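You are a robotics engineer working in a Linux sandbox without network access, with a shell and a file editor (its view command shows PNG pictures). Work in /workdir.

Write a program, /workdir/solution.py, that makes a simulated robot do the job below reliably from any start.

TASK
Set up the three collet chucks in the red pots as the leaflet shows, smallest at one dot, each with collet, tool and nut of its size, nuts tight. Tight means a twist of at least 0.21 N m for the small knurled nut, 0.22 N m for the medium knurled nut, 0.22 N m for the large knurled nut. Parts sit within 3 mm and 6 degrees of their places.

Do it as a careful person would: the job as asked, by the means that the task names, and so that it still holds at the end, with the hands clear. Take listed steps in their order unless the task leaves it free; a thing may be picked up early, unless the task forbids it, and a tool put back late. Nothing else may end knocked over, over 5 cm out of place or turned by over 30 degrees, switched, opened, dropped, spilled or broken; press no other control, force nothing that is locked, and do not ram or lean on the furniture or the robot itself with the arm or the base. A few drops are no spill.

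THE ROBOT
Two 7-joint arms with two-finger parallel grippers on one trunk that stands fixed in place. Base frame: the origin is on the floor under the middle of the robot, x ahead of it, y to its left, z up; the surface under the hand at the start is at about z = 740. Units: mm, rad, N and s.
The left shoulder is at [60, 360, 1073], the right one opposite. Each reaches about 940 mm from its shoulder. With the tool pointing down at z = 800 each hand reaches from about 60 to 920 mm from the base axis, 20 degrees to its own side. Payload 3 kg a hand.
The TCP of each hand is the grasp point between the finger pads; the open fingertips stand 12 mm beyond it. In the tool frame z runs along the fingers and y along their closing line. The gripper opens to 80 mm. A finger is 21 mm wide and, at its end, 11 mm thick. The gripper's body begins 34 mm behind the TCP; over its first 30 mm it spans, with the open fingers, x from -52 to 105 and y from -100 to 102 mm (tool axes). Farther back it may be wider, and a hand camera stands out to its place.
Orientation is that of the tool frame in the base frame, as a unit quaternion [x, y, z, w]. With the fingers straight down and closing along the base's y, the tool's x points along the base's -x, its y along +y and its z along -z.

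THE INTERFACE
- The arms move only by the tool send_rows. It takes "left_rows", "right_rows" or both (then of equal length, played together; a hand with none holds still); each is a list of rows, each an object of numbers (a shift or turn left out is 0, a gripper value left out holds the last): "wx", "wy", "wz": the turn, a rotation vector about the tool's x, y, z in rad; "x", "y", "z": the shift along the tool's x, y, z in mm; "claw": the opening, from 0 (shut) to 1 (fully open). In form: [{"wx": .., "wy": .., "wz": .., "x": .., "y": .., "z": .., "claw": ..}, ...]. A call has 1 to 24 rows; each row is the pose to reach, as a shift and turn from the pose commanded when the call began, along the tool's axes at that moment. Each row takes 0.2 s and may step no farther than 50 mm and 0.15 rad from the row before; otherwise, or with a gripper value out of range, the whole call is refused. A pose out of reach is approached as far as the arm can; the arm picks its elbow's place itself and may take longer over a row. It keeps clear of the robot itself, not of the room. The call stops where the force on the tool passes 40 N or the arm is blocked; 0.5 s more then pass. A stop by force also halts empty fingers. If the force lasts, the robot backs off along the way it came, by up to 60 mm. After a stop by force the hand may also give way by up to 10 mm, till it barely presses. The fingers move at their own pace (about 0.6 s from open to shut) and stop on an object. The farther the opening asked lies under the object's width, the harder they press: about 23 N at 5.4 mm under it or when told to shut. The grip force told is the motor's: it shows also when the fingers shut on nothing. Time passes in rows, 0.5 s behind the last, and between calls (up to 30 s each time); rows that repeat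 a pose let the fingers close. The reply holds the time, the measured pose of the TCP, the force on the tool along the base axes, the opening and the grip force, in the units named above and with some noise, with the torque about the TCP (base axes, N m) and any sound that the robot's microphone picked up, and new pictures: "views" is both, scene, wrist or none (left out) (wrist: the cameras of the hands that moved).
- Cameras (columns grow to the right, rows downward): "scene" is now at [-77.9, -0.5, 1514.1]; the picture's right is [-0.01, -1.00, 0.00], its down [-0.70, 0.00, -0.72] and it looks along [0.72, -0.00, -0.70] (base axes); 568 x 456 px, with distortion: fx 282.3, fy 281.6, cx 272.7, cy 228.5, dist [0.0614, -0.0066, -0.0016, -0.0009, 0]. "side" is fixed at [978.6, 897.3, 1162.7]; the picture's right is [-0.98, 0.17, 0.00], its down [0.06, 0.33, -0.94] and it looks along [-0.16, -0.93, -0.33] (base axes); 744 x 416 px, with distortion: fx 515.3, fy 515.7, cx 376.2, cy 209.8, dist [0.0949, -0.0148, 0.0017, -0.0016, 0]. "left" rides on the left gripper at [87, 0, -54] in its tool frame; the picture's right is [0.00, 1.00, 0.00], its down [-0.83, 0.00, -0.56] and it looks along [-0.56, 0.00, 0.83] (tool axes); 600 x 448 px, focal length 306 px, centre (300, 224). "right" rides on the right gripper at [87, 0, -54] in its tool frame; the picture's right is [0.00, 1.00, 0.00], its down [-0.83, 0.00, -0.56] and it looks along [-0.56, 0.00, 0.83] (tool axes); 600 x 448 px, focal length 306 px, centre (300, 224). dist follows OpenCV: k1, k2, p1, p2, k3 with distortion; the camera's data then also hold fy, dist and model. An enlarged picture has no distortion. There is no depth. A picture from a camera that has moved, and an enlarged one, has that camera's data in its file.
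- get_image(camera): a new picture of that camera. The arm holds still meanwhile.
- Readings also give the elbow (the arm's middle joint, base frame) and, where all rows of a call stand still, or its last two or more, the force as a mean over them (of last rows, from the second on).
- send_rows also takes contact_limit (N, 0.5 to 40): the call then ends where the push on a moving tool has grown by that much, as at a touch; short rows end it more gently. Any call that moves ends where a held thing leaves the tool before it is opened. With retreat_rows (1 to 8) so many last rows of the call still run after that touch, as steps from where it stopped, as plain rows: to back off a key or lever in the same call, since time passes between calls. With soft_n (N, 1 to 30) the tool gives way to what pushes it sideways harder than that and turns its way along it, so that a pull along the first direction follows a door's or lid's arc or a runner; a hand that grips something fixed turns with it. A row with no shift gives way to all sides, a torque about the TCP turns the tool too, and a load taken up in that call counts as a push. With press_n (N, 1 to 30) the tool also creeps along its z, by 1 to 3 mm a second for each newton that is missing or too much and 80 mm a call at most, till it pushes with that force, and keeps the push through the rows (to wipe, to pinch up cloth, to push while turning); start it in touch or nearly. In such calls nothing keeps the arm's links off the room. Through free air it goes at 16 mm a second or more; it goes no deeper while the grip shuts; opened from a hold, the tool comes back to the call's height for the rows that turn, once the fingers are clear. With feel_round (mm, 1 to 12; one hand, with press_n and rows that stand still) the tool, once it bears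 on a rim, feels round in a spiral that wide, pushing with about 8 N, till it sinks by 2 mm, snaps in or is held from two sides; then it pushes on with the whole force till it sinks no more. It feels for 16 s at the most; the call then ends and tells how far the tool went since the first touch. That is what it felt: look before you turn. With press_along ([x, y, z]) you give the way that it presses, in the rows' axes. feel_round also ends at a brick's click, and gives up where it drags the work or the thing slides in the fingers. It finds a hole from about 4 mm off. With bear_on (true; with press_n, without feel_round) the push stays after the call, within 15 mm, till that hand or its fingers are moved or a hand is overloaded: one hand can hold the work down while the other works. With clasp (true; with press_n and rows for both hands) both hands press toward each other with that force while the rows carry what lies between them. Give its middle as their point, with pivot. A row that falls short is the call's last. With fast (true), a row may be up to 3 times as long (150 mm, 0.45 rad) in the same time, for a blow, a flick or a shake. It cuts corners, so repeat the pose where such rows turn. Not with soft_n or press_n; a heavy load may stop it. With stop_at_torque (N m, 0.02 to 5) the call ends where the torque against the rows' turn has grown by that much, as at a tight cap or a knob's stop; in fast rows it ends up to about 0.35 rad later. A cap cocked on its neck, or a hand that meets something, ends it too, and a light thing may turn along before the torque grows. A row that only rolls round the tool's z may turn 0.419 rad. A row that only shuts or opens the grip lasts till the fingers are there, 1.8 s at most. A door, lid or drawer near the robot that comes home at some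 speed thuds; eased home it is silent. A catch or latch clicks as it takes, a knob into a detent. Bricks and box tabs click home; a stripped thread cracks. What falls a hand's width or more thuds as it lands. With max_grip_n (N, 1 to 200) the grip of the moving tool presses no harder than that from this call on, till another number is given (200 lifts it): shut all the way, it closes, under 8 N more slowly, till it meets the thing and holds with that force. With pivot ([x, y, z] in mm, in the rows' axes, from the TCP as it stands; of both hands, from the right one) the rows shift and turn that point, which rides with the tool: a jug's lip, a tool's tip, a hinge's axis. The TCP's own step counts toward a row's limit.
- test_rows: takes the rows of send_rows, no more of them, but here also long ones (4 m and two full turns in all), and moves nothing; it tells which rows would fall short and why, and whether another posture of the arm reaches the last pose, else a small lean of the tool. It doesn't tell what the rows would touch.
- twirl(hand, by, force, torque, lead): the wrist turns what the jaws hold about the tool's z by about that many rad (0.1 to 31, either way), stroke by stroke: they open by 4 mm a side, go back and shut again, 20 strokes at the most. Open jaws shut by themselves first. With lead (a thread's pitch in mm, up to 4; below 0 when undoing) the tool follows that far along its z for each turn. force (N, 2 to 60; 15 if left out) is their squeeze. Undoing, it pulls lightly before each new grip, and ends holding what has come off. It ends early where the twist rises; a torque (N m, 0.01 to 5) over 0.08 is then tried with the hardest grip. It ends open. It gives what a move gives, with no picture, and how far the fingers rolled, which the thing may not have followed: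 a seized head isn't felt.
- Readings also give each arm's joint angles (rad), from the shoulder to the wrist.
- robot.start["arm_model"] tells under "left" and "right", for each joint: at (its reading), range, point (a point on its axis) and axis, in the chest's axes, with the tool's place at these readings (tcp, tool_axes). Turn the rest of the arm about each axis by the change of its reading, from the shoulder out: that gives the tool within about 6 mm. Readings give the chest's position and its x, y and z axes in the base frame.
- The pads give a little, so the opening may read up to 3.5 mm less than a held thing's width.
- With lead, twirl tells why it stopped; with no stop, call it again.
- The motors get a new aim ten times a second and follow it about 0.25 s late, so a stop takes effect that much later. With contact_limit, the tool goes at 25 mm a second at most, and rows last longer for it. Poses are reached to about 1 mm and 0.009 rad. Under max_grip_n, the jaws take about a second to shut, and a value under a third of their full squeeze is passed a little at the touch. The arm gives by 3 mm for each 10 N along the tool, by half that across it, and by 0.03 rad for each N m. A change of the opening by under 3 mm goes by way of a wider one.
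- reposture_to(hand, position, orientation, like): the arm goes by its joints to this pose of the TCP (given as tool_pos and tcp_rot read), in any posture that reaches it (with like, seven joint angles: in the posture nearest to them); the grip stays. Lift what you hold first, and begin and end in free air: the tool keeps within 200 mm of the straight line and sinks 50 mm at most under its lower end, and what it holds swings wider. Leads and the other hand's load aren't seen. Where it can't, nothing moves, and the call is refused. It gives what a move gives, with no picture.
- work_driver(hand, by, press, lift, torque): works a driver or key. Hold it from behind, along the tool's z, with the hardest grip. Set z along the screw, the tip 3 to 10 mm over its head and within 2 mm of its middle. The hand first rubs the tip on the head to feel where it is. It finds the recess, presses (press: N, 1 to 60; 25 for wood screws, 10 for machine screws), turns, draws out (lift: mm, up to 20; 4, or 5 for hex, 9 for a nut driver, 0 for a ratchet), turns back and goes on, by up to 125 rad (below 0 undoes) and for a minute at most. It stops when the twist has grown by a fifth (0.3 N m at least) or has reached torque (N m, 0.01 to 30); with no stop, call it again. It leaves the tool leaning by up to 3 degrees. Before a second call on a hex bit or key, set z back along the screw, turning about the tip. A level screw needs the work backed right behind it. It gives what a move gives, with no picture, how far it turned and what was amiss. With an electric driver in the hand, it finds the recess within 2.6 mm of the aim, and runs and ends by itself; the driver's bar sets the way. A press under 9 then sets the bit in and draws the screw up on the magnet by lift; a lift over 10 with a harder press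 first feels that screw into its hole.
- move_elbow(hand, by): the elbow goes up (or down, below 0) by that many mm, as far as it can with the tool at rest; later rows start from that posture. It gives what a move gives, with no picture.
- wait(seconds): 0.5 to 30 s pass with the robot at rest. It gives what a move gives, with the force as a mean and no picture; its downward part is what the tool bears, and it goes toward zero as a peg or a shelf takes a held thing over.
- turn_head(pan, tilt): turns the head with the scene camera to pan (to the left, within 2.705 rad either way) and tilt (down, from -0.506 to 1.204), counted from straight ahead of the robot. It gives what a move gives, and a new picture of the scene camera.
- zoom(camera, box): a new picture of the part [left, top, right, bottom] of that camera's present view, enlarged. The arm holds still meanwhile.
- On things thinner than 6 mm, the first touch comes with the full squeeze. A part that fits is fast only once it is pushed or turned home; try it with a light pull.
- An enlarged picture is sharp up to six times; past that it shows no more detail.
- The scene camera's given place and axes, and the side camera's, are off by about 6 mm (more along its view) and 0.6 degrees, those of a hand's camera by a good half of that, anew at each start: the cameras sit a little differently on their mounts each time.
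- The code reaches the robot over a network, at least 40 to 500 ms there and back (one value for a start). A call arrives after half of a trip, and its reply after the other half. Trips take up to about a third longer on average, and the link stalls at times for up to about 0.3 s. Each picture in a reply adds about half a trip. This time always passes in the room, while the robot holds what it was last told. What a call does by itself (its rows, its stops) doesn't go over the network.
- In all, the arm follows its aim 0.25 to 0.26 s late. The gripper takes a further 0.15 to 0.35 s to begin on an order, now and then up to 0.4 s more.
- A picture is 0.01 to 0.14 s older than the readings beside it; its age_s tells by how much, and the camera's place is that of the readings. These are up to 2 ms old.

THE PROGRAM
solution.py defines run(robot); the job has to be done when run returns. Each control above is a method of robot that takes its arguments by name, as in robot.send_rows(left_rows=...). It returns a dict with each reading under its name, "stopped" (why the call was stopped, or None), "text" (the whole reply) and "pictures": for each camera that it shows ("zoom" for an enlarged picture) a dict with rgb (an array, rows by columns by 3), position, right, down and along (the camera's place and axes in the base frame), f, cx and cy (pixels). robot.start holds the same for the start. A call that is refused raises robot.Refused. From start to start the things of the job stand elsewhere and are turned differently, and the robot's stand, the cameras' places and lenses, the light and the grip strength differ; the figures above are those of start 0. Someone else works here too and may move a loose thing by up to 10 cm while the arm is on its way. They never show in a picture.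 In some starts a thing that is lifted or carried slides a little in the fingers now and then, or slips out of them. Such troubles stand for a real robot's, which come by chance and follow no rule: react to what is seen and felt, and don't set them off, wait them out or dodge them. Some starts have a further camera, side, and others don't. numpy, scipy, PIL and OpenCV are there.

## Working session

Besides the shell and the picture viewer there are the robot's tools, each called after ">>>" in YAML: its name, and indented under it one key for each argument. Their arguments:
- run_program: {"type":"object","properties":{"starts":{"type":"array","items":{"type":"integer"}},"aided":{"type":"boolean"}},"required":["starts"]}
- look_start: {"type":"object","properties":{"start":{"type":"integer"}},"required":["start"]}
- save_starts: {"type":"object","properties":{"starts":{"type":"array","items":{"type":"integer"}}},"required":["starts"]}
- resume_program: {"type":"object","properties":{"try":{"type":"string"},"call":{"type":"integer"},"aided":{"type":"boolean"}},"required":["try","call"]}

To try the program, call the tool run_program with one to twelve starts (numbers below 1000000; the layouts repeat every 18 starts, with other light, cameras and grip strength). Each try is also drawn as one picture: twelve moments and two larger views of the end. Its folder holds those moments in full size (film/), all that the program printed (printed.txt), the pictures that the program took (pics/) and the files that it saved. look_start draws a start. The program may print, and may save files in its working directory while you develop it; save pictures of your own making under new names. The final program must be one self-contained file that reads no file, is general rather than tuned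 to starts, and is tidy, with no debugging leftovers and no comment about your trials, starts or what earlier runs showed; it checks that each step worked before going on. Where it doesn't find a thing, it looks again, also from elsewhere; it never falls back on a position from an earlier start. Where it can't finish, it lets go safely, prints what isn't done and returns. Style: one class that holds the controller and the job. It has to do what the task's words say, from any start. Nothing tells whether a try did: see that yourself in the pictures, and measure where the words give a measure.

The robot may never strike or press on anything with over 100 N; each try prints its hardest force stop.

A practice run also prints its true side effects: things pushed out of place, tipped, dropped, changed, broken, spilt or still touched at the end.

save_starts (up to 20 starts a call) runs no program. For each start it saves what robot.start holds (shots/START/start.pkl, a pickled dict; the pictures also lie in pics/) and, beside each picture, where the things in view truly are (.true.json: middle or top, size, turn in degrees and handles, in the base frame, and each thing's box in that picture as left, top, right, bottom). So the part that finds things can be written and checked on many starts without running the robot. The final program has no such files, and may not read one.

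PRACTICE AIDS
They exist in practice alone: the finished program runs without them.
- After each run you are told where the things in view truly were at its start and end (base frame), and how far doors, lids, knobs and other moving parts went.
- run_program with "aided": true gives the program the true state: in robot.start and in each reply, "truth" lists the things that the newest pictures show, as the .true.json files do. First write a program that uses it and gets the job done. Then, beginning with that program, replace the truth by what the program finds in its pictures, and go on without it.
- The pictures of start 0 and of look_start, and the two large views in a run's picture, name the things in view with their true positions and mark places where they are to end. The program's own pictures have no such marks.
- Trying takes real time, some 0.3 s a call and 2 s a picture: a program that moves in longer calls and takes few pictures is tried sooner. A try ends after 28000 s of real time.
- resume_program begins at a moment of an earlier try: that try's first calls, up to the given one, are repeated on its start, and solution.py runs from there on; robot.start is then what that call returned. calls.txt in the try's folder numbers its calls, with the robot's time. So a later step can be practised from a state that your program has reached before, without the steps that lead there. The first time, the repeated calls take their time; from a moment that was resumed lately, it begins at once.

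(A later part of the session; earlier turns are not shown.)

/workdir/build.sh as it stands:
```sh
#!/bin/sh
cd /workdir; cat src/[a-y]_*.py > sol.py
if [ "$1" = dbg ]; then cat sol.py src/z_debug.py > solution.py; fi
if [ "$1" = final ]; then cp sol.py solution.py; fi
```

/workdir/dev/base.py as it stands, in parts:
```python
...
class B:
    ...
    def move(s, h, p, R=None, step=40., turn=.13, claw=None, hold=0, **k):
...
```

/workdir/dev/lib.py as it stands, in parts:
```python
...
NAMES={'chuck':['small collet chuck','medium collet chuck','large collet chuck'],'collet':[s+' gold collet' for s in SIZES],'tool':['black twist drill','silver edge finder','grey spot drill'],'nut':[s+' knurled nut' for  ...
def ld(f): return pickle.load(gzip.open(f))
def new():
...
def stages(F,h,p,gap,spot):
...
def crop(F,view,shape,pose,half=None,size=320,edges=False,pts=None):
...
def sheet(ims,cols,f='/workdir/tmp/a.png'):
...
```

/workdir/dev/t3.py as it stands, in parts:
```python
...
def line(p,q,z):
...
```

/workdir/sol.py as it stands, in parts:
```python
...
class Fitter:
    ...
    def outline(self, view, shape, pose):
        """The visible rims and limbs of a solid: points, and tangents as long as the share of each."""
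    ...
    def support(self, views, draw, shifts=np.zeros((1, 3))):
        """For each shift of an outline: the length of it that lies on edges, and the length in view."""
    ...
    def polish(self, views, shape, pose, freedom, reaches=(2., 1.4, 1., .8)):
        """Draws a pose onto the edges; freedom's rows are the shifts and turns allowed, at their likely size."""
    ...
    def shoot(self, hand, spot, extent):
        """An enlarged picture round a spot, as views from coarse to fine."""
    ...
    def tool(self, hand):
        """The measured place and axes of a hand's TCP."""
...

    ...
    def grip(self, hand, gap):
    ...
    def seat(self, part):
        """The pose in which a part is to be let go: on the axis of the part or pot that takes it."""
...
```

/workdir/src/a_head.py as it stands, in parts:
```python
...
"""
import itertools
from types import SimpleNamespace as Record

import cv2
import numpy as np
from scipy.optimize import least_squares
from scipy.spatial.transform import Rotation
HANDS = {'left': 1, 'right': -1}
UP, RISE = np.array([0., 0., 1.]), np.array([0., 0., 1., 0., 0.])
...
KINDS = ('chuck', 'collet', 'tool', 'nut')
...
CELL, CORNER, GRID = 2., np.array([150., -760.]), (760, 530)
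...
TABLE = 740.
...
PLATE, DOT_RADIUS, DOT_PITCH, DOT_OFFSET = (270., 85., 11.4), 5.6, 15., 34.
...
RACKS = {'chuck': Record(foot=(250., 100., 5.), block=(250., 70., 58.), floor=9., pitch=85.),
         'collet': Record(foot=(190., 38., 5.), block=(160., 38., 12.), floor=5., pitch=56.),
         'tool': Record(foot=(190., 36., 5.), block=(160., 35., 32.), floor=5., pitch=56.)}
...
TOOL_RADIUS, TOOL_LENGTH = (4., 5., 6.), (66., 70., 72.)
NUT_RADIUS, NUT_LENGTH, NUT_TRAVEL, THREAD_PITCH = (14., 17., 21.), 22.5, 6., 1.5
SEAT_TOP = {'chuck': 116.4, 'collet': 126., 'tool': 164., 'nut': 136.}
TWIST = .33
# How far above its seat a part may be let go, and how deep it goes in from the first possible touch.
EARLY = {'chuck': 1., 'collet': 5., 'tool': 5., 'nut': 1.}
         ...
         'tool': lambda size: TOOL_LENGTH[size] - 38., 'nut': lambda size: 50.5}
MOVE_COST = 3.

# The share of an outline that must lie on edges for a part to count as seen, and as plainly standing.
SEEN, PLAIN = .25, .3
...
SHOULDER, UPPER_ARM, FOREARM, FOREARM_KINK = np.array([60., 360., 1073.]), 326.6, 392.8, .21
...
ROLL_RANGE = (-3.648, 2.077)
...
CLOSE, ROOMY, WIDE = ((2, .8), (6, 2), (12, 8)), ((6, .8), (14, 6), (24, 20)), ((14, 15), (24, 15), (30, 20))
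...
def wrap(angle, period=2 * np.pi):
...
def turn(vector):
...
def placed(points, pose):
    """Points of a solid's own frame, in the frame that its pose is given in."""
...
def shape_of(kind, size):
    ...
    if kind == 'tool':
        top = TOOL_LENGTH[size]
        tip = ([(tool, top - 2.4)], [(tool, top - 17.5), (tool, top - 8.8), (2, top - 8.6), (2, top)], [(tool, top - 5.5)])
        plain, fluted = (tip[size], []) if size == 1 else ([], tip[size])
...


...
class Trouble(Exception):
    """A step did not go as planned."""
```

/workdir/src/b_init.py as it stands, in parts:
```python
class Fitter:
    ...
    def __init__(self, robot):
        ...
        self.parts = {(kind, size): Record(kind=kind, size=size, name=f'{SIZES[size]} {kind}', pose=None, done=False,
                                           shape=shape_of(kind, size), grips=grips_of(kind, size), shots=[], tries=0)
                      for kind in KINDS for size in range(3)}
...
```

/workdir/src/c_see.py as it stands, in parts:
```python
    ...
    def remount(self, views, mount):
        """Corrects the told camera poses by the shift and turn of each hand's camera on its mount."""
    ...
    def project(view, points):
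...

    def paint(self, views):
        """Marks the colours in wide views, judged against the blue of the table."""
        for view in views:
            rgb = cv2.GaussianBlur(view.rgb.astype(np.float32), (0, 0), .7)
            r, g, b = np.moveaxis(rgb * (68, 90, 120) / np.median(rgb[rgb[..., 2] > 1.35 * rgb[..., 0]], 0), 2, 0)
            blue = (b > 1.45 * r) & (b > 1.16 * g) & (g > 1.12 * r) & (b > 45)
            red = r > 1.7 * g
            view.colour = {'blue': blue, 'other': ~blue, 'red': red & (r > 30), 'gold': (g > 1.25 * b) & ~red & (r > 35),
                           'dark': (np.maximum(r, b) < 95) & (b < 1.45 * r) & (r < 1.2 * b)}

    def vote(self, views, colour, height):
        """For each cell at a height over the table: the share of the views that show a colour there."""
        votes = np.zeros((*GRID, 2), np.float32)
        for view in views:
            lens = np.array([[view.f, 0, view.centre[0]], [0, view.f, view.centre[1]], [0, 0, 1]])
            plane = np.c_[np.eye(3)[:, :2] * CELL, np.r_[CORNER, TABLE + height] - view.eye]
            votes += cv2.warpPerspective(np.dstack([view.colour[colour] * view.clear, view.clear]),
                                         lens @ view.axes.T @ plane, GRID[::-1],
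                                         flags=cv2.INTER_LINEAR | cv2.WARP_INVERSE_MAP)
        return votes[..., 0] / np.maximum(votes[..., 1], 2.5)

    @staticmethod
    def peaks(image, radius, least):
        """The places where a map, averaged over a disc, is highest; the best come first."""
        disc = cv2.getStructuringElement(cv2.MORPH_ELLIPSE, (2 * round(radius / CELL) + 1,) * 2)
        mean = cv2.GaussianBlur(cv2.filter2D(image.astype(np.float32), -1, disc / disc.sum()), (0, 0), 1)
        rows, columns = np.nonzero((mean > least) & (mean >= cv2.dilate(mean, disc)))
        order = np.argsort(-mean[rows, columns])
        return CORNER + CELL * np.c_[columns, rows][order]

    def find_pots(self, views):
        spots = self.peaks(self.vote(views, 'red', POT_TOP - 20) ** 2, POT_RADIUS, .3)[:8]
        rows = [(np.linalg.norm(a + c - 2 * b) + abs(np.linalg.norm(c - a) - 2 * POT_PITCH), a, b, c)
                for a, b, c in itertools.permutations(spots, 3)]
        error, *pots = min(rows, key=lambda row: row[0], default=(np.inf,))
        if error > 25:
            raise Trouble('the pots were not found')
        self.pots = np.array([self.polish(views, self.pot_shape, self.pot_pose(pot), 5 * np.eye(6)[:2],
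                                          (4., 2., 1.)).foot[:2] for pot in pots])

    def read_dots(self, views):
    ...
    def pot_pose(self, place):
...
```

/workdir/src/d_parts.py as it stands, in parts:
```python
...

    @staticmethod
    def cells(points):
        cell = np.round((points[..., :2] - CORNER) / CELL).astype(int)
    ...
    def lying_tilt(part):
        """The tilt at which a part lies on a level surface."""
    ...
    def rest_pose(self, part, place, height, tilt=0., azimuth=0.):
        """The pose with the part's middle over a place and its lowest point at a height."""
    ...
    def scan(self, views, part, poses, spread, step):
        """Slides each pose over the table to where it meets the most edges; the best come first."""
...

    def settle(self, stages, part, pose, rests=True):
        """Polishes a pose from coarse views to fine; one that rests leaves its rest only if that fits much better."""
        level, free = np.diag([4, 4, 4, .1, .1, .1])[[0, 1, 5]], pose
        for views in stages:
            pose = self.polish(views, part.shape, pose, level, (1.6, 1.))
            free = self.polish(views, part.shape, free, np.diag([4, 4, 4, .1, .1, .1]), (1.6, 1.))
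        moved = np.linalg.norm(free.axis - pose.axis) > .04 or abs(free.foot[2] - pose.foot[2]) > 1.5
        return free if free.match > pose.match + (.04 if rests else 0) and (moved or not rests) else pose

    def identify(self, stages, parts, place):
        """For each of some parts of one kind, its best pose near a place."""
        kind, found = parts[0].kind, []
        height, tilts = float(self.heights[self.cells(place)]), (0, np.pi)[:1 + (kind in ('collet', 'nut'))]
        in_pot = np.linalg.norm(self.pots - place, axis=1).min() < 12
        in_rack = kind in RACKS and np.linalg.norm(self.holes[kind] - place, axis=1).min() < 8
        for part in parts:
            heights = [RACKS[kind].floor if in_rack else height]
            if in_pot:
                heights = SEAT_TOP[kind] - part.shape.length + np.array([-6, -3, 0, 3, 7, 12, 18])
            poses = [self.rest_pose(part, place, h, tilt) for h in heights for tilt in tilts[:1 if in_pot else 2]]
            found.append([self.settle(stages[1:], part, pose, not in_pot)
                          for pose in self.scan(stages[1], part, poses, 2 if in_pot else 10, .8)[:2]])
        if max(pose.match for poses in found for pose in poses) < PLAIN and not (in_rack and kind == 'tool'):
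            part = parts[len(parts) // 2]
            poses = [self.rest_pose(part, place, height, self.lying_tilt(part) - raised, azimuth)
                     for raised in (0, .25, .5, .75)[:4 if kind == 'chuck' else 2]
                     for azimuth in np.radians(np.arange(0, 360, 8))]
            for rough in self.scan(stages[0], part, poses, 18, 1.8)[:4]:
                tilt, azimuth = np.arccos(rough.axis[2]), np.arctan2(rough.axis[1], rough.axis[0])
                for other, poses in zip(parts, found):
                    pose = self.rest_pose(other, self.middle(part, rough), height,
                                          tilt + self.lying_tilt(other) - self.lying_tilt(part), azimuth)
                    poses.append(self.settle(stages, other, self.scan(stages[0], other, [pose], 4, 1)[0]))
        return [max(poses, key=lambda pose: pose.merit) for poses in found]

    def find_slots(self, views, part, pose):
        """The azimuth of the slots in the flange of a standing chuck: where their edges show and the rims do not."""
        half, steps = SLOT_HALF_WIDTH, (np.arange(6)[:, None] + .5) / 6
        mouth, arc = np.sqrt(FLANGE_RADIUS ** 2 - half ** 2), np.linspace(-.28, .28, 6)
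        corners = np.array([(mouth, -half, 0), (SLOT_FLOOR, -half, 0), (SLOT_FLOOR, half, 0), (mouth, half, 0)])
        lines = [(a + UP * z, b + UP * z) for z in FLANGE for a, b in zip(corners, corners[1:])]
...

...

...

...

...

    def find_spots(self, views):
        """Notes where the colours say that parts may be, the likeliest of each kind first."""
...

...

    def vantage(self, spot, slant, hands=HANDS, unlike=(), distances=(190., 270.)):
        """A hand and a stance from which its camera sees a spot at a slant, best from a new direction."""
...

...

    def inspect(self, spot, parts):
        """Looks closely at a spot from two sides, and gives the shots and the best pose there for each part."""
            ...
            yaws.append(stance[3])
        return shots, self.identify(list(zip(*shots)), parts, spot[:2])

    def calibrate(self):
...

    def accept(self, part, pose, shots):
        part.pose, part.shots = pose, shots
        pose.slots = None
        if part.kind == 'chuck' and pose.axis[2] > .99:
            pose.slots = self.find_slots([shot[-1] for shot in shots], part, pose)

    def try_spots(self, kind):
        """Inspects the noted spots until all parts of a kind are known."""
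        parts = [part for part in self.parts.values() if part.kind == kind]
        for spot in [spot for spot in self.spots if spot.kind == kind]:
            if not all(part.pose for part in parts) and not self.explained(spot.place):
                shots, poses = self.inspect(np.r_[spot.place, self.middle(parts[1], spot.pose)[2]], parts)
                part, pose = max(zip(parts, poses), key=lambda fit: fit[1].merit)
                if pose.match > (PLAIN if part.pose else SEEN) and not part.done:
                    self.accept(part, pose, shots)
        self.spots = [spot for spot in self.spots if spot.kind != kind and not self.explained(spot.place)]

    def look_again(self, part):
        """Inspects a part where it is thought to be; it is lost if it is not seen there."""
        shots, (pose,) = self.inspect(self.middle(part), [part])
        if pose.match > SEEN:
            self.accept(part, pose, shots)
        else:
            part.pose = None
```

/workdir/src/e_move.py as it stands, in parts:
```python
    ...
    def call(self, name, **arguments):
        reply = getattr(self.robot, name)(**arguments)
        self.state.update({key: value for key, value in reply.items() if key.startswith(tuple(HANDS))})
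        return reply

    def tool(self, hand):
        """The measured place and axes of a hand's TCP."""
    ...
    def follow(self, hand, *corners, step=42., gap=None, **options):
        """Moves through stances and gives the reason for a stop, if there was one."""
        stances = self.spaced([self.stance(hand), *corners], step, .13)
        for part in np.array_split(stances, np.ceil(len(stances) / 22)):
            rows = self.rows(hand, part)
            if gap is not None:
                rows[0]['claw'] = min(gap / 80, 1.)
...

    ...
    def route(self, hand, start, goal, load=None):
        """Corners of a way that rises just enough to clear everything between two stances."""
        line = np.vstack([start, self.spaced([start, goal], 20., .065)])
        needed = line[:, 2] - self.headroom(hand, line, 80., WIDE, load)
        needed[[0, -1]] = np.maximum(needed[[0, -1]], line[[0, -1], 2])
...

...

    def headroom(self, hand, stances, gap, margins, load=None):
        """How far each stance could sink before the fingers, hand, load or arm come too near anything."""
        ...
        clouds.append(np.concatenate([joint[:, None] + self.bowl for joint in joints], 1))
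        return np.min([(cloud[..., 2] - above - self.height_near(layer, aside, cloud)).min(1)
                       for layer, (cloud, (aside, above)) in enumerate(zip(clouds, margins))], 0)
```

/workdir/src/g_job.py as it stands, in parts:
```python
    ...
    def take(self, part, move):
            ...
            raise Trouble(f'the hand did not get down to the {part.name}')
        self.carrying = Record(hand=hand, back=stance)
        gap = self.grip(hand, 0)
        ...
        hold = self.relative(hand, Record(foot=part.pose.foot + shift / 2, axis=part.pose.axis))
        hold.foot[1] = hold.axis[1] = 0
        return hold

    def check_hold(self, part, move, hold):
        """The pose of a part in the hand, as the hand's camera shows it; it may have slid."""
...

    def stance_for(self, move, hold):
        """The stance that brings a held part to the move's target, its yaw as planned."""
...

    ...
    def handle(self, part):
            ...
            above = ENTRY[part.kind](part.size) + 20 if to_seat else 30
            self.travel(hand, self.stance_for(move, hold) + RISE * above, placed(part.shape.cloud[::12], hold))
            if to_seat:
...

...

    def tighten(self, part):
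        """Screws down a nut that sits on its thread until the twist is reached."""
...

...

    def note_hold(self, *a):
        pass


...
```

```bash
cd /workdir && for r in 018_start1 018_start3; do grep -h 'dead\|kept\|slid\|took' runs/$r/printed.txt | sed -E 's/^\[[0-9]+ [0-9]+s\]//; s/(dead|kept|slid) \[[^]]*\]/\1/; s/ hold//; s/ttilt/tt/; s/ +/ /g; s/(took [0-9.]+).*/\1/' | paste - - - -; done
```

```text
 took 21.8	 dead tilt 0.4 m 0.00 ERR [-0.2 -0.1 1.1] tt 0	 kept tilt 0.5 m 0.33 ERR [-0.3 -0. 0.9] tt 0	 slid tilt 0.9 m 0.37 ERR [-0.8 0.6 2. ] tt 0
 took 24.7	 dead tilt 0.5 m 0.00 ERR [-0.5 -0.2 0.2] tt 0	 kept tilt 0.6 m 0.21 ERR [-0.4 -0.2 0.3] tt 0	 slid tilt 0.4 m 0.38 ERR [-0.6 -0.3 -0.6] tt 0
 took 31.7	 dead tilt 0.3 m 0.00 ERR [ 0.6 -0. 0.1] tt 0	 kept tilt 0.3 m 0.40 ERR [ 0.6 -0. 0.1] tt 0	 slid tilt 0.3 m 0.41 ERR [ 0.6 -0.1 0.2] tt 0
 took 15.9	 dead tilt 0.3 m 0.00 ERR [ 0.3 0.3 -0.2] tt 0	 kept tilt 0.3 m 0.22 ERR [ 0.2 0.2 -0. ] tt 0	 slid tilt 0.3 m 0.54 ERR [-0.4 -0.2 -0.1] tt 0
 took 20.1	 dead tilt 0.3 m 0.00 ERR [-0.1 0.1 0.3] tt 0	 kept tilt 0.3 m 0.27 ERR [-0.2 0.1 0.3] tt 0	 slid tilt 0.4 m 0.52 ERR [-0.6 -0.3 0.1] tt 0
 took 24.8	 dead tilt 0.5 m 0.00 ERR [ 0.1 0.4 -0.8] tt 1	 kept tilt 0.5 m 0.24 ERR [ 0.1 0.3 -0.6] tt 1	 slid tilt 0.5 m 0.48 ERR [ 0.7 -0.2 -0.6] tt 1
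 took 7.3	 dead tilt 0.3 m 0.00 ERR [0.4 0.5 0.6] tt 0	 kept tilt 0.3 m 0.56 ERR [0.4 0.5 0.6] tt 0	 slid tilt 0.8 m 0.78 ERR [ 1.3 1.7 -0.3] tt 0
 took 8.6	 dead tilt 0.1 m 0.00 ERR [-0.3 0.4 0.2] tt 0	 kept tilt 0.1 m 0.27 ERR [-0.4 0.4 0.2] tt 0	 slid tilt 0.4 m 0.47 ERR [-0.6 0.3 0.9] tt 0
 took 11.2	 dead tilt 0.2 m 0.00 ERR [-0.1 1.2 0. ] tt 0	 kept tilt 0.2 m 0.33 ERR [-0.1 1.1 0. ] tt 0	 slid tilt 0.7 m 0.64 ERR [ 2. -1.4 -1.3] tt 0
 took 27.0	 dead tilt 0.3 m 0.00 ERR [-0.5 0.2 -0. ] tt 0	 kept tilt 0.3 m 0.43 ERR [-0.6 0.2 0.1] tt 0	 slid tilt 0.4 m 0.47 ERR [-1.3 0.4 -0.7] tt 0
 took 33.2	 dead tilt 0.3 m 0.00 ERR [0.1 0.2 0.5] tt 0	 kept tilt 0.4 m 0.30 ERR [0.1 0.2 0.4] tt 0	 slid tilt 0.9 m 0.36 ERR [ 0.6 -0.2 -0.1] tt 0
 took 41.5	 dead tilt 0.3 m 0.00 ERR [-0.6 -0.3 -0.7] tt 0	 kept tilt 0.3 m 0.30 ERR [-0.8 -0.3 -0.6] tt 0	 slid tilt 0.5 m 0.35 ERR [-0.7 -0.4 -0.3] tt 0
 took 21.4	 dead tilt 0.3 m 0.00 ERR [0.2 0.4 1. ] tt 0	 kept tilt 0.3 m 0.27 ERR [0.3 0.4 0.9] tt 0	 slid tilt 0.2 m 0.43 ERR [0.4 0.2 0.3] tt 0
 took 24.8	 dead tilt 0.5 m 0.00 ERR [ 0. -0. -0.5] tt 0	 kept tilt 0.5 m 0.42 ERR [ 0.2 0.1 -0.4] tt 0	 slid tilt 0.7 m 0.34 ERR [-0.8 -0.8 2. ] tt 0
 took 31.9	 dead tilt 0.3 m 0.00 ERR [ 0. -0.2 -0.2] tt 0	 kept tilt 0.2 m 0.43 ERR [ 0. -0.4 -0.1] tt 0	 slid tilt 0.2 m 0.45 ERR [ 0.1 -0.4 0.1] tt 0
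```

```bash
cd /workdir/dev && export OMP_NUM_THREADS=1 OPENBLAS_NUM_THREADS=1 && cat >> lib.py <<'E'
def holds(pattern):
    for run in sorted(glob.glob('/workdir/runs/'+pattern)):
        for f in sorted(glob.glob(run+'/d*_hold.pkl.gz')):
            d=ld(f); F=new(); F.mount=d['mount']; F.heights=d['heights'].astype(np.float32); d['name']=f[14:-12]
            part=F.parts[d['key']]; p=d['fits'][0]
            yield F,d,part,stages(F,*d['shots'][0],p.foot+p.axis*part.shape.length/2)
E
cat > u15.py <<'E'
from lib import *
ims=[]
for F,d,part,st in holds(sys.argv[1]):
    ims+=[crop(F,st[2],part.shape,d['fits'][0],half=part.shape.length*.4+16,size=300,pts=False),crop(F,st[2],part.shape,d['fits'][0],half=part.shape.length*.4+16,size=300,edges=True)]
sheet(ims,6)
E
timeout 300 python3 u15.py 018_start1
```

```text
(no output)
```

View /workdir/tmp/a.png

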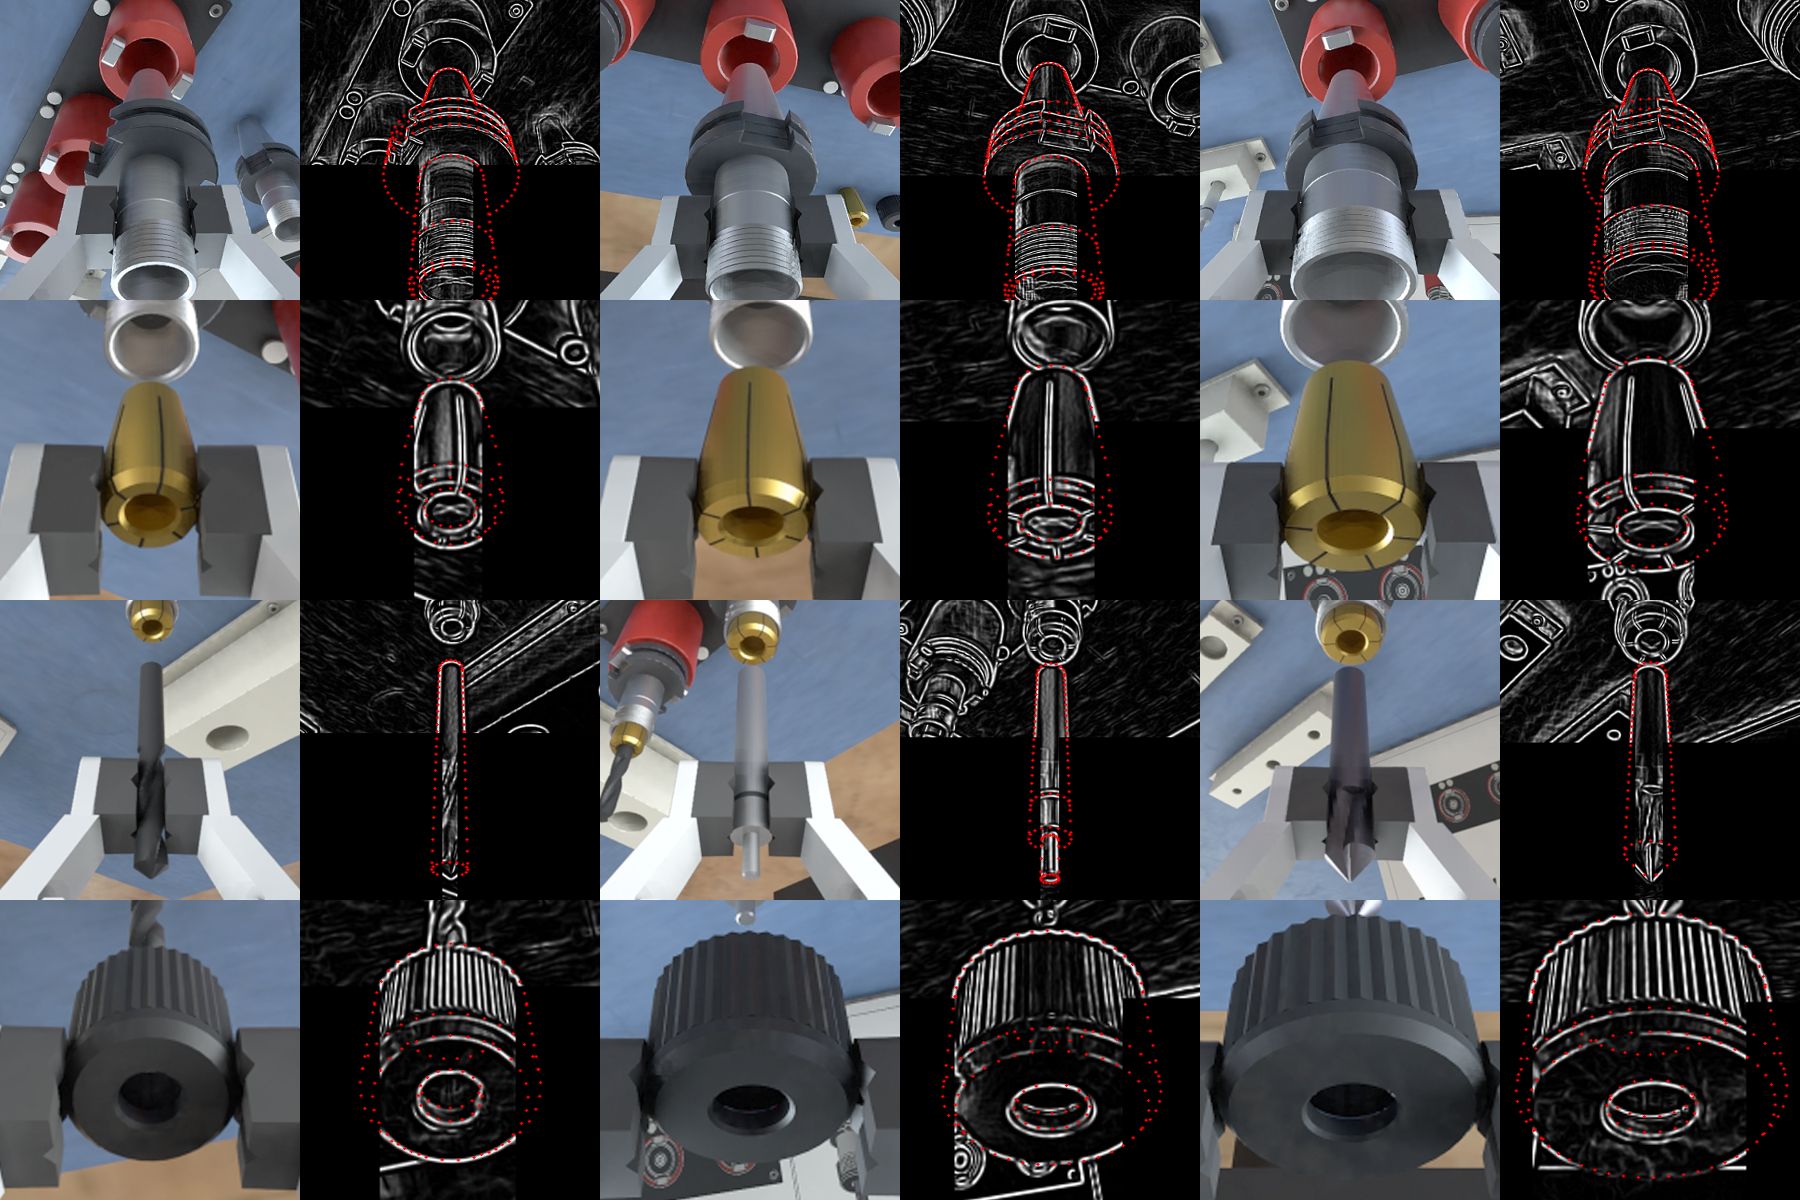

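```bash
cd /workdir && export OMP_NUM_THREADS=1 OPENBLAS_NUM_THREADS=1 && python3 - <<'E'
s=open('src/g_job.py').read()
a=s.index('    def check_hold'); b=s.index('    def stance_for')
s=s[:a]+'''    def fit_hold(self, shot, part, pose, pads, closing):
        """The best pose for a part that may have slid between the pads or swung about their closing line."""
        tried, freedom = [], np.zeros((4, 6))
        for angle in np.radians(np.arange(-24, 25, 2)):
            swing = turn(closing * angle)
            swung = Record(foot=pads + swing @ (pose.foot - pads), axis=swing @ pose.axis)
            shifts = np.array([along * swung.axis + aside * np.cross(closing, swung.axis)
                               for along in np.arange(-14, 5.1, 1) for aside in np.arange(-5, 5.1, 1)])
            found, total = self.support(shot[1:2], lambda view: self.outline(view, part.shape, swung), shifts)
            merit = found / total - .003 * np.linalg.norm(shifts, axis=1) - .1 * abs(angle)
            tried.append(Record(foot=swung.foot + shifts[merit.argmax()], axis=swung.axis, merit=merit.max()))
        freedom[:3, :3], freedom[3, 3:] = (pose.axis, closing * .5, np.cross(closing, pose.axis)), closing * .03
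        fits = [pose, max(tried, key=lambda pose: pose.merit)]
        for view in shot[1:]:
            fits = [self.polish([view], part.shape, fit, freedom, (1.6, 1.)) for fit in fits]
        return fits[int(fits[1].match > fits[0].match + .03)]

    def check_hold(self, part, move, hold):
        """The pose of a part in the hand: as before, unless the hand's camera shows that it has slid."""
        hand = move.hand
        if not move.grip[1] - 5 < self.state[f'{hand}_finger_gap']:
            raise Trouble(f'the {part.name} has left the fingers')
        pose = self.absolute(hand, hold)
        shot = self.shoot(hand, pose.foot + pose.axis * part.shape.length / 2, part.shape.length * .45 + 16)
        seen = self.fit_hold(shot, part, pose, pose.foot + pose.axis * move.grip[0], self.tool(hand)[1][:, 1])
        self.note_hold(part, shot, pose, seen)
        slid = np.linalg.norm(seen.foot - pose.foot) > 1.8 or np.linalg.norm(seen.axis - pose.axis) > .035
        return self.relative(hand, seen) if slid and seen.match > SEEN else hold

'''+s[b:]
open('src/g_job.py','w').write(s)
E
./build.sh; cd dev; cat > u16.py <<'E'
from lib import *
for F,d,part,st in holds(sys.argv[1]):
    p=d['fits'][0]; t=d['truth'][NAMES[part.kind][part.size]]; o=f"{d['name']} {part.name:14s}"
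    for gap in (d['shots'][0][2],d['shots'][0][2]+12,80):
        st=stages(F,*d['shots'][0][:2],gap,p.foot+p.axis*part.shape.length/2)
        q=F.fit_hold(st,part,p,p.foot+p.axis*part.grips[0][0],d['tool'][1][:,1])
        o+=f" | {q.match:.2f} {((q.foot-p.foot)@d['tool'][1]).round(1)} {np.degrees(np.linalg.norm(q.axis-p.axis)):.1f}"
    print(o,((t['centre']-p.foot-p.axis*part.shape.length/2)@d['tool'][1]).round(1))
E
timeout 500 python3 u16.py '018*'
```

```text
018_start1/d117 small chuck    | 0.37 [ 0.6 -0.2 -0.9] 0.5 | 0.31 [ 0.3 -0.1 -0.3] 0.3 | 0.35 [0.  0.  0.2] 0.2 [-0.1  0.3  1.1]
018_start1/d144 medium chuck   | 0.38 [-0.2  0.1  0.9] 0.0 | 0.39 [-0.2  0.1  0.9] 0.1 | 0.38 [-0.2  0.1  1. ] 0.0 [ 0.6 -0.   0.2]
018_start1/d173 large chuck    | 0.40 [-0.1 -0.  -0.1] 0.1 | 0.40 [-0.1  0.1 -0.1] 0.1 | 0.39 [-0.1  0.1 -0.1] 0.1 [ 0.6 -0.1  0.2]
018_start1/d230 small collet   | 0.54 [-0.8  0.  -0.1] 0.3 | 0.49 [-1.  0.  0.] 0.4 | 0.49 [-1.  0.  0.] 0.4 [-0.4  0.1 -0.2]
018_start1/d257 medium collet  | 0.52 [-0.5  0.5  0.3] 0.1 | 0.49 [-0.5  0.5  0.2] 0.0 | 0.49 [-0.5  0.5  0.2] 0.0 [0.2 0.1 0.3]
018_start1/d286 large collet   | 0.48 [-0.8 -0.2 -0.3] 0.2 | 0.41 [-0.8 -0.1 -0.3] 0.4 | 0.40 [-0.7 -0.1 -0.4] 0.4 [-0.1 -0.3 -0.8]
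018_start1/d343 small tool     | 0.78 [-1.4  0.2  0.7] 0.9 | 0.55 [-1.9  0.2  1.4] 0.3 | 0.55 [-1.9  0.2  1.4] 0.3 [ 0.7 -0.1  0.5]
018_start1/d371 medium tool    | 0.51 [-1.1  0.3  0.4] 1.3 | 0.43 [-1.4  0.3  0.7] 0.9 | 0.43 [-1.4  0.3  0.7] 0.9 [0.5 0.1 0.2]
018_start1/d396 large tool     | 0.66 [-2.4 -0.3  0.4] 1.0 | 0.52 [-2.5 -0.2  0.5] 0.7 | 0.52 [-2.5 -0.2  0.5] 0.7 [-0.9 -0.8 -0. ]
018_start1/d453 small nut      | 0.47 [-0.9 -0.   0.3] 0.2 | 0.46 [-0.6 -0.   0.1] 0.3 | 0.46 [-0.6 -0.   0.1] 0.3 [0.5 0.  0.1]
018_start1/d483 medium nut     | 0.36 [-0.6 -0.1  0.5] 0.6 | 0.34 [-0.4 -0.2  0.4] 0.7 | 0.34 [-0.3 -0.1  0.4] 0.7 [-0.  -0.2  0.5]
018_start1/d510 large nut      | 0.35 [-0.1  0.  -0.3] 0.3 | 0.36 [ 0.   0.  -0.3] 0.5 | 0.35 [ 0.   0.  -0.3] 0.4 [ 0.6 -0.3 -0.7]
018_start3/d118 small chuck    | 0.43 [0.  0.2 0.7] 0.1 | 0.42 [0.  0.2 0.7] 0.2 | 0.41 [0.  0.2 0.7] 0.1 [-0.3  0.3  1. ]
018_start3/d145 medium chuck   | 0.45 [-0.7 -0.  -0.1] 0.3 | 0.44 [-0.7 -0.  -0.1] 0.3 | 0.42 [-0.7 -0.  -0.1] 0.3 [-0.   0.  -0.5]
018_start3/d173 large chuck    | 0.44 [-0.4  0.1 -0.1] 0.1 | 0.44 [-0.4  0.1 -0.3] 0.2 | 0.43 [-0.4  0.1 -0.3] 0.2 [ 0.2 -0.  -0.2]
```

```bash
cd /workdir && export OMP_NUM_THREADS=1 OPENBLAS_NUM_THREADS=1 && python3 - <<'E'
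def edit(f,*pairs):
    s=open(f).read()
    for a,b in pairs:
        assert s.count(a)==1,(f,a,s.count(a))
        s=s.replace(a,b)
    open(f,'w').write(s)
def between(f,a,b,new):
    s=open(f).read(); i=s.index(a); j=s.index(b,i) if b else len(s)
    open(f,'w').write(s[:i]+new+s[j:])
edit('src/a_head.py',
 ("import itertools\n","import itertools\nimport re\n"),
 ("import least_squares","import least_squares, linear_sum_assignment"),
 ("TWIST = .33\n","TWIST_NEEDED, TWIST_ASKED = (.21, .22, .22), .33\n"),
 ("        top = TOOL_LENGTH[size]\n","        top, tool = TOOL_LENGTH[size], tool - .1\n"))
edit('src/b_init.py',("shots=[], tries=0)","first=None, tries=0)"))
# seeing
between('src/c_see.py','    def paint','    @staticmethod\n    def peaks','''    def paint(self, views):
        """Marks the colours in wide views, judged against the blue of the table."""
        for view in views:
            rgb = cv2.GaussianBlur(view.rgb.astype(np.float32), (0, 0), .7)
            view.tone = rgb * np.float32((68, 90, 120) / np.median(rgb[rgb[..., 2] > 1.35 * rgb[..., 0]], 0))
            r, g, b = np.moveaxis(view.tone, 2, 0)
            blue = (b > 1.45 * r) & (b > 1.16 * g) & (g > 1.12 * r) & (b > 45)
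            red = r > 1.7 * g
            view.colour = {'blue': blue, 'other': ~blue, 'red': red & (r > 30), 'gold': (g > 1.25 * b) & ~red & (r > 35),
                           'dark': (np.maximum(r, b) < 95) & (b < 1.45 * r) & (r < 1.2 * b)}

    def cover(self, view, things):
        """The pixels that some solids fill, each given as its shape and its pose."""
        mask = np.zeros(view.clear.shape, np.uint8)
        for shape, pose in things:
            points = placed(shape.cloud[::5], pose)
            if ((points - view.eye) @ view.axes[:, 2] > 20).all():
                cv2.fillConvexPoly(mask, cv2.convexHull(self.project(view, points).round().astype(np.int32)), 1)
        return cv2.dilate(mask, np.ones((3, 3), np.uint8)) > 0

    def mark_changes(self, views):
        """Marks what has come since the first survey, and blanks out the things whose places are known."""
        known = [(self.pot_shape, self.pot_pose(place)) for place in self.pots]
        known += [(part.shape, part.pose) for part in self.parts.values() if part.pose]
        gone = [(part.shape, part.first) for part in self.parts.values()
                if part.first and self.ground[self.cells(part.first.foot)]]
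        self.remount(self.first_survey, self.mount)
        for view, old in zip(views, self.first_survey):
            warp = self.plane(view, 0) @ np.linalg.inv(self.plane(old, 0))
            before, near = cv2.warpPerspective(old.tone, warp, old.clear.shape[::-1]), np.ones((3, 3), np.uint8)
            change = np.maximum(view.tone - cv2.dilate(before, near), cv2.erode(before, near) - view.tone).max(2)
            view.colour['new'] = (change > .14 * before.max(2) + 3) & ~view.colour['blue'] & ~self.cover(view, gone)
            view.clear = view.clear * ~self.cover(view, known)

    @staticmethod
    def plane(view, height):
        """The homography from the grid at a height over the table to a picture."""
        lens = np.array([[view.f, 0, view.centre[0]], [0, view.f, view.centre[1]], [0, 0, 1]])
        return lens @ view.axes.T @ np.c_[np.eye(3)[:, :2] * CELL, np.r_[CORNER, TABLE + height] - view.eye]

    def vote(self, views, colour, height):
        """For each cell at a height over the table: the share of the views that show a colour there."""
        votes = sum(cv2.warpPerspective(np.dstack([view.colour[colour] * view.clear, view.clear]),
                                        self.plane(view, height), GRID[::-1],
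                                        flags=cv2.INTER_LINEAR | cv2.WARP_INVERSE_MAP) for view in views)
        return votes[..., 0] / np.maximum(votes[..., 1], 2.5)

''')
# finding
between('src/d_parts.py','    def settle','    def find_slots','''    def settle(self, stages, part, pose, rests=True):
        """Polishes a pose from coarse views to fine; one that rests leaves its rest only if that fits much better."""
        level, free = np.diag([4, 4, 4, .1, .1, .1])[[0, 1, 5]], pose
        for views in stages:
            pose = self.polish(views, part.shape, pose, level, (1.6, 1.))
            free = self.polish(views, part.shape, free, np.diag([4, 4, 4, .1, .1, .1]), (1.6, 1.))
        moved = np.linalg.norm(free.axis - pose.axis) > .04 or abs(free.foot[2] - pose.foot[2]) > 1.5
        pose = free if free.match > pose.match + (.04 if rests else 0) and (moved or not rests) else pose
        if part.kind == 'tool' and pose.axis[2] < .8:
            # A straight edge of a fixture fits a lying tool too, but goes on beyond its ends.
            found, total = self.support(stages[-1], lambda view: self.outline(view, part.shape, pose),
                                        pose.axis * part.shape.length * np.array([[-.6], [.6]]))
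            ends = np.clip(2.5 * (1 - (found / total).max() / max(pose.match, .01)), 0, 1)
            pose.match, pose.merit = pose.match * ends, pose.merit - abs(pose.merit) * (1 - ends)
        return pose

    def identify(self, stages, parts, place, lengthwise=None):
        """For each of some parts of one kind, its best pose near a place; lengthwise is a hint at its azimuth."""
        kind, found = parts[0].kind, []
        height, tilts = float(self.heights[self.cells(place)]), (0, np.pi)[:1 + (kind in ('collet', 'nut'))]
        in_pot = np.linalg.norm(self.pots - place, axis=1).min() < 12
        in_rack = kind in RACKS and np.linalg.norm(self.holes[kind] - place, axis=1).min() < 8
        for part in parts:
            heights = [RACKS[kind].floor if in_rack else height]
            if in_pot:
                heights = SEAT_TOP[kind] - part.shape.length + np.array([-6, -3, 0, 3, 7, 12, 18])
            poses = [self.rest_pose(part, place, h, tilt) for h in heights for tilt in tilts]
            found.append([self.settle(stages[1:], part, pose, not in_pot)
                          for pose in self.scan(stages[1], part, poses, 2 if in_pot else 10, .8)[:2]])
        standing = max(pose.match for poses in found for pose in poses) > PLAIN and lengthwise is None
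        if not standing and not (kind == 'tool' and (in_rack or in_pot)):
            part, azimuths = parts[len(parts) // 2], np.radians(np.arange(0, 360, 4 if kind == 'tool' else 8))
            if lengthwise is not None:
                azimuths = azimuths[abs(wrap(azimuths - lengthwise, np.pi)) < .25]
            poses = [self.rest_pose(part, place, height, self.lying_tilt(part) - raised, azimuth)
                     for raised in (0, .25, .5, .75)[:4 if kind == 'chuck' else 2] for azimuth in azimuths]
            rough = [(self.middle(part, pose), np.arccos(pose.axis[2]), np.arctan2(pose.axis[1], pose.axis[0]))
                     for pose in self.scan(stages[0], part, poses, 18, 1.8)[:4]]
            for middle, tilt, azimuth in rough + [(*rough[0][:2], rough[0][2] + np.pi)]:
                for other, poses in zip(parts, found):
                    pose = self.rest_pose(other, middle, height,
                                          tilt + self.lying_tilt(other) - self.lying_tilt(part), azimuth)
                    poses.append(self.settle(stages, other, self.scan(stages[0], other, [pose], 5, 1)[0]))
        return [max(poses, key=lambda pose: pose.merit) for poses in found]

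''')
between('src/d_parts.py','    def find_spots','    def vantage','''    def spot(self, kind, place, height, lengthwise=None):
        part = self.parts[kind, 1]
        return Record(kind=kind, place=place, lengthwise=lengthwise, shape=part.shape,
                      pose=self.rest_pose(part, place, height))

    def find_spots(self, views):
        """Notes where the colours say that parts may be, the likeliest of each kind first."""
        free = (cv2.erode(self.bench.astype(np.uint8), np.ones((15, 15), np.uint8)) > 0) & ~self.leaflet
        table = free & (self.ground == 0)
        seeds = [('chuck', self.peaks(self.vote(views, 'dark', 26) * table, 18, .3)),
                 ('chuck', self.peaks(self.vote(views, 'dark', 62) * free, 20, .45)),
                 ('collet', self.peaks(self.vote(views, 'gold', 16) * free, 7, .35)),
                 ('tool', self.holes['tool']),
                 ('nut', self.peaks(self.vote(views, 'dark', 14) * table, 13, .5))]
        self.spots = []
        self.chart()
        spots = []
        for kind, places in seeds:
            for place in places:
                floor = RACKS[kind].floor if kind in RACKS and self.ground[self.cells(place)] > PLATE[2] else 0
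                spot = self.spot(kind, place, floor)
                fits = [(self.scan(views, part, [self.rest_pose(part, place, floor)], 4.5, 1.5)[0], part.shape)
                        for part in self.parts.values() if part.kind == kind]
                spot.pose, spot.shape = max(fits, key=lambda fit: fit[0].merit)
                spots.append(spot)
        standing = [spot for spot in spots if spot.pose.merit > 0]
        spots = sorted(standing, key=lambda spot: -spot.pose.merit) + [
            spot for spot in spots if all(np.linalg.norm(spot.place - other.place) > 20 for other in standing)]
        self.spots = [spot for spot in spots if not self.explained(spot)]
        self.chart()

    def new_spots(self, views, kind):
        """The places, other than those of known parts, where something has come since the first survey."""
        votes = np.max([self.vote(views, 'new', height) * (abs(self.ground + 8 - height) < 9)
                        for height in (5, 14, 20, 38, 64)], 0) * self.bench
        joined = cv2.morphologyEx((votes > .42).astype(np.uint8), cv2.MORPH_CLOSE, np.ones((3, 3), np.uint8))
        count, labels = cv2.connectedComponents(joined)
        weights, spots = np.bincount(labels.ravel(), votes.ravel(), count) * (np.arange(count) > 0), []
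        for label in np.argsort(-weights)[:min((weights > 8).sum(), 4)]:
            points = CORNER + CELL * np.argwhere(labels == label)[:, ::-1]
            spread, axes = np.linalg.eigh(np.cov(points.T))
            slender = kind == 'tool' and spread[1] > 5 * spread[0]
            spots.append(self.spot(kind, points.mean(0), np.median(self.ground[labels == label]),
                                   np.arctan2(axes[1, 1], axes[0, 1]) if slender else None))
        return spots

    def explained(self, spot):
        """Whether a known part stands or lies at a spot, other than a seated one that may carry what is sought."""
        for part in self.parts.values():
            if part.pose and not (part.done and part.kind != spot.kind):
                offset, axis = spot.place - part.pose.foot[:2], part.pose.axis[:2]
                along = np.clip(offset @ axis / max(axis @ axis, 1e-6), 0, part.shape.length)
                if np.linalg.norm(offset - along * axis) < part.shape.radius + 3:
                    return True
        return False

''')
edit('src/d_parts.py',
 ("def inspect(self, spot, parts):","def inspect(self, spot, parts, lengthwise=None):"),
 ("parts, spot[:2])\n","parts, spot[:2], lengthwise)\n"))
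between('src/d_parts.py','    def accept',None,'''    def accept(self, part, pose, shots):
        part.pose, part.first, pose.slots = pose, part.first or pose, None
        if part.kind == 'chuck' and pose.axis[2] > .99:
            pose.slots = self.find_slots([shot[-1] for shot in shots], part, pose)

    def try_spots(self, kind, spots):
        """Inspects spots until all parts of a kind are known, sharing the sizes out among what is seen."""
        parts = [part for part in self.parts.values() if part.kind == kind and not part.done]
        known, sightings, worth, shares = [part.pose for part in parts], [], [], []
        for spot in spots:
            if all(part.pose for part in parts) or self.explained(spot):
                continue
            try:
                sightings.append(self.inspect(np.r_[spot.place, self.middle(parts[0], spot.pose)[2]], parts, spot.lengthwise))
            except Trouble as trouble:
                print(f'{trouble}; looking at the next place')
                continue
            worth.append([pose.merit * (pose.match > (PLAIN if before else SEEN))
                          for pose, before in zip(sightings[-1][1], known)])
            shares = [(i, j) for i, j in zip(*linear_sum_assignment(worth, maximize=True)) if worth[i][j] > 0]
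            for j, part in enumerate(parts):
                part.pose = next((sightings[i][1][j] for i, share in shares if share == j), known[j])
        for i, j in shares:
            self.accept(parts[j], sightings[i][1][j], sightings[i][0])
        self.spots = [spot for spot in self.spots if spot.kind != kind and not self.explained(spot)]

    def look_again(self, part):
        """Inspects a part where it is thought to be; it is lost if it is not seen there."""
        shots, (pose,) = self.inspect(self.middle(part), [part])
        if pose.match > SEEN:
            self.accept(part, pose, shots)
        else:
            part.pose = None

    def search(self, kind):
        """Finds the lost parts of a kind, with a new survey if the noted spots do not hold them."""
        parts = [part for part in self.parts.values() if part.kind == kind]
        self.try_spots(kind, [spot for spot in self.spots if spot.kind == kind])
        if not all(part.pose for part in parts):
            views = self.survey()
            self.mark_changes(views)
            self.find_spots(views)
            pots = [self.spot(kind, self.pots[part.size], SEAT_TOP[kind] - part.shape.length)
                    for part in sorted(parts, key=lambda part: bool(part.pose))]
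            self.try_spots(kind, self.new_spots(views, kind) + [spot for spot in self.spots if spot.kind == kind] + pots)

''')
# moving
edit('src/e_move.py',
 ('''        reply = getattr(self.robot, name)(**arguments)
''','''        try:
            reply = getattr(self.robot, name)(**arguments)
        except self.robot.Refused as refusal:
            raise Trouble(f'{name} was refused: {refusal}') from refusal
'''),
 ('''        stances = self.spaced([self.stance(hand), *corners], step, .13)
        for part in np.array_split(stances, np.ceil(len(stances) / 22)):
            rows = self.rows(hand, part)
''','''        stances = self.spaced([self.stance(hand), *corners], step, .125)
        for part in np.array_split(stances, np.ceil(len(stances) / 21)):
            lead_in = self.spaced([self.stance(hand), part[0]], step * 1.1, .1)
            if len(lead_in) > 4:
                return 'it fell behind'
            rows = self.rows(hand, np.vstack([lead_in, part[1:]]))
'''),
 ('''        """Corners of a way that rises just enough to clear everything between two stances."""
''','''        """Corners of a way that clears everything between two stances, and loose parts wherever they may be."""
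        loose = max((part.shape.length for part in self.parts.values() if not part.done and part.kind != 'tool'), default=0)
'''),
 ("self.headroom(hand, line, 80., WIDE, load)","self.headroom(hand, line, 80., WIDE, load, loose)"),
 ("def headroom(self, hand, stances, gap, margins, load=None):","def headroom(self, hand, stances, gap, margins, load=None, least=0.):"),
 ("(cloud[..., 2] - above - self.height_near(layer, aside, cloud)).min(1)","(cloud[..., 2] - above - np.maximum(self.height_near(layer, aside, cloud), TABLE + least)).min(1)"))
edit('src/g_job.py',("> 1.8 or np.linalg","> 2.2 or np.linalg"))
between('src/g_job.py','    def tighten','    def note_hold','''    def twirl(self, hand):
        """Turns the nut between the fingers until it resists, and gives the twist that was reached."""
        for _ in range(4):
            stopped = self.call('twirl', hand=hand, by=31, lead=THREAD_PITCH, torque=TWIST_ASKED)['stopped']
            if stopped:
                told = re.search(r'(\\d*\\.\\d+) N m', stopped)
                return TWIST_ASKED if 'torque asked' in stopped else float(told[1]) if told else 0.
        return 0.

    def tighten(self, part):
        """Screws down a nut that sits on its thread; it is done if it has come down and took the twist."""
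        self.chart(part, (False, True, True))
        centre = np.r_[self.seat(part).foot[:2], TABLE + SEAT_TOP['nut'] + 4.5 + min(self.rise_of(part), 0)]
        hand = min(HANDS, key=lambda hand: np.linalg.norm(centre - SHOULDER * (1, HANDS[hand], 1)))
        start = np.r_[centre, self.bearing(hand, centre) + HANDS[hand] * np.mean(ROLL_RANGE), 0]
        self.travel(hand, start + RISE * 45, gap=part.grips[0][1] + 14)
        self.trim(hand, start + RISE * 45, 1.)
        if self.follow(hand, start, step=5., contact_limit=5):
            raise Trouble(f'the hand met something over the {part.name}')
        self.trim(hand, start)
        twist = self.twirl(hand)
        self.go(hand, self.stance(hand) + RISE * 45, step=15.)
        self.look_again(part)
        rise = self.rise_of(part)
        if rise is None or abs(rise + NUT_TRAVEL) > 1.8 or twist < TWIST_NEEDED[part.size] + .02:
            raise Trouble(f'the {part.name} is not tight')
        part.done = True

    def advance(self, part):
        """Takes the next step with a part whose pose is known."""
        rise = self.rise_of(part)
        if part.kind == 'nut' and rise is not None and rise < 2.5:
            self.tighten(part)
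        elif not self.seated(part):
            self.handle(part)
        part.done = part.done or self.seated(part)

    def seated(self, part):
        rise = self.rise_of(part)
        return part.kind != 'nut' and rise is not None and abs(rise) < 2

    def recover(self):
        """Gets the hands clear after a step went wrong, putting back what is held."""
        if self.carrying:
            part, hand, back = self.carrying.part, self.carrying.hand, self.carrying.back
            if self.state[f'{hand}_finger_gap'] > 2:
                self.chart(part, (False, False, False))
                if np.linalg.norm(self.stance(hand) - back) > 3:
                    self.follow(hand, *self.route(hand, self.stance(hand), back + RISE * 50, self.carrying.load))
                    self.follow(hand, back, step=5., contact_limit=4)
                self.grip(hand, self.state[f'{hand}_finger_gap'] + 10)
            self.carrying = None
        for hand in HANDS:
            if self.tool(hand)[0][2] < TABLE + 200:
                self.follow(hand, self.stance(hand) + RISE * 60, step=15.)

    def set_up(self, kind):
        """Works on the three parts of a kind in turn until each is seen in its place."""
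        parts = [part for part in self.parts.values() if part.kind == kind]
        while not all(part.done for part in parts):
            part = min((part for part in parts if not part.done), key=lambda part: part.tries)
            if part.tries >= MOST_TRIES:
                raise Trouble(f'the {part.name} could not be set up')
            try:
                if part.pose and part.doubtful:
                    self.look_again(part)
                part.doubtful = False
                if not part.pose:
                    self.search(kind)
                if not part.pose:
                    part.tries += 1.5
                    raise Trouble(f'the {part.name} was not found')
                self.advance(part)
                part.tries += .4
            except Trouble as trouble:
                print(f'{trouble}; trying again')
                part.tries += 1
                part.doubtful = True
                self.recover()

    def run(self):
        try:
            self.calibrate()
            for kind in KINDS:
                self.set_up(kind)
        except Trouble as trouble:
            print(f'Giving up: {trouble}')
        try:
            self.recover()
            self.chart()
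            for hand in HANDS:
                self.park(hand)
        except Trouble as trouble:
            print(f'Could not park: {trouble}')
        missing = [part.name for part in self.parts.values() if not part.done]
        print('Not done: ' + ', '.join(missing) if missing else 'All three chucks are set up.')

''')
edit('src/g_job.py',("self.carrying = Record(hand=hand, back=stance)","self.carrying = Record(part=part, hand=hand, back=stance, load=None)"),
 ("        hold.foot[1] = hold.axis[1] = 0\n","        hold.foot[1] = hold.axis[1] = 0\n        self.carrying.load = placed(part.shape.cloud[::12], hold)\n"),
 ("RISE * above, placed(part.shape.cloud[::12], hold))","RISE * above, self.carrying.load)"))
edit('src/b_init.py',("first=None, tries=0)","first=None, tries=0, doubtful=False)"))
edit('src/a_head.py',("MOVE_COST = 3.\n","MOVE_COST, MOST_TRIES = 3., 9\n"))
E
grep -n "tries" src/g_job.py
```

```text
192:            part = min((part for part in parts if not part.done), key=lambda part: part.tries)
193:            if part.tries >= MOST_TRIES:
202:                    part.tries += 1.5
205:                part.tries += .4
208:                part.tries += 1
```

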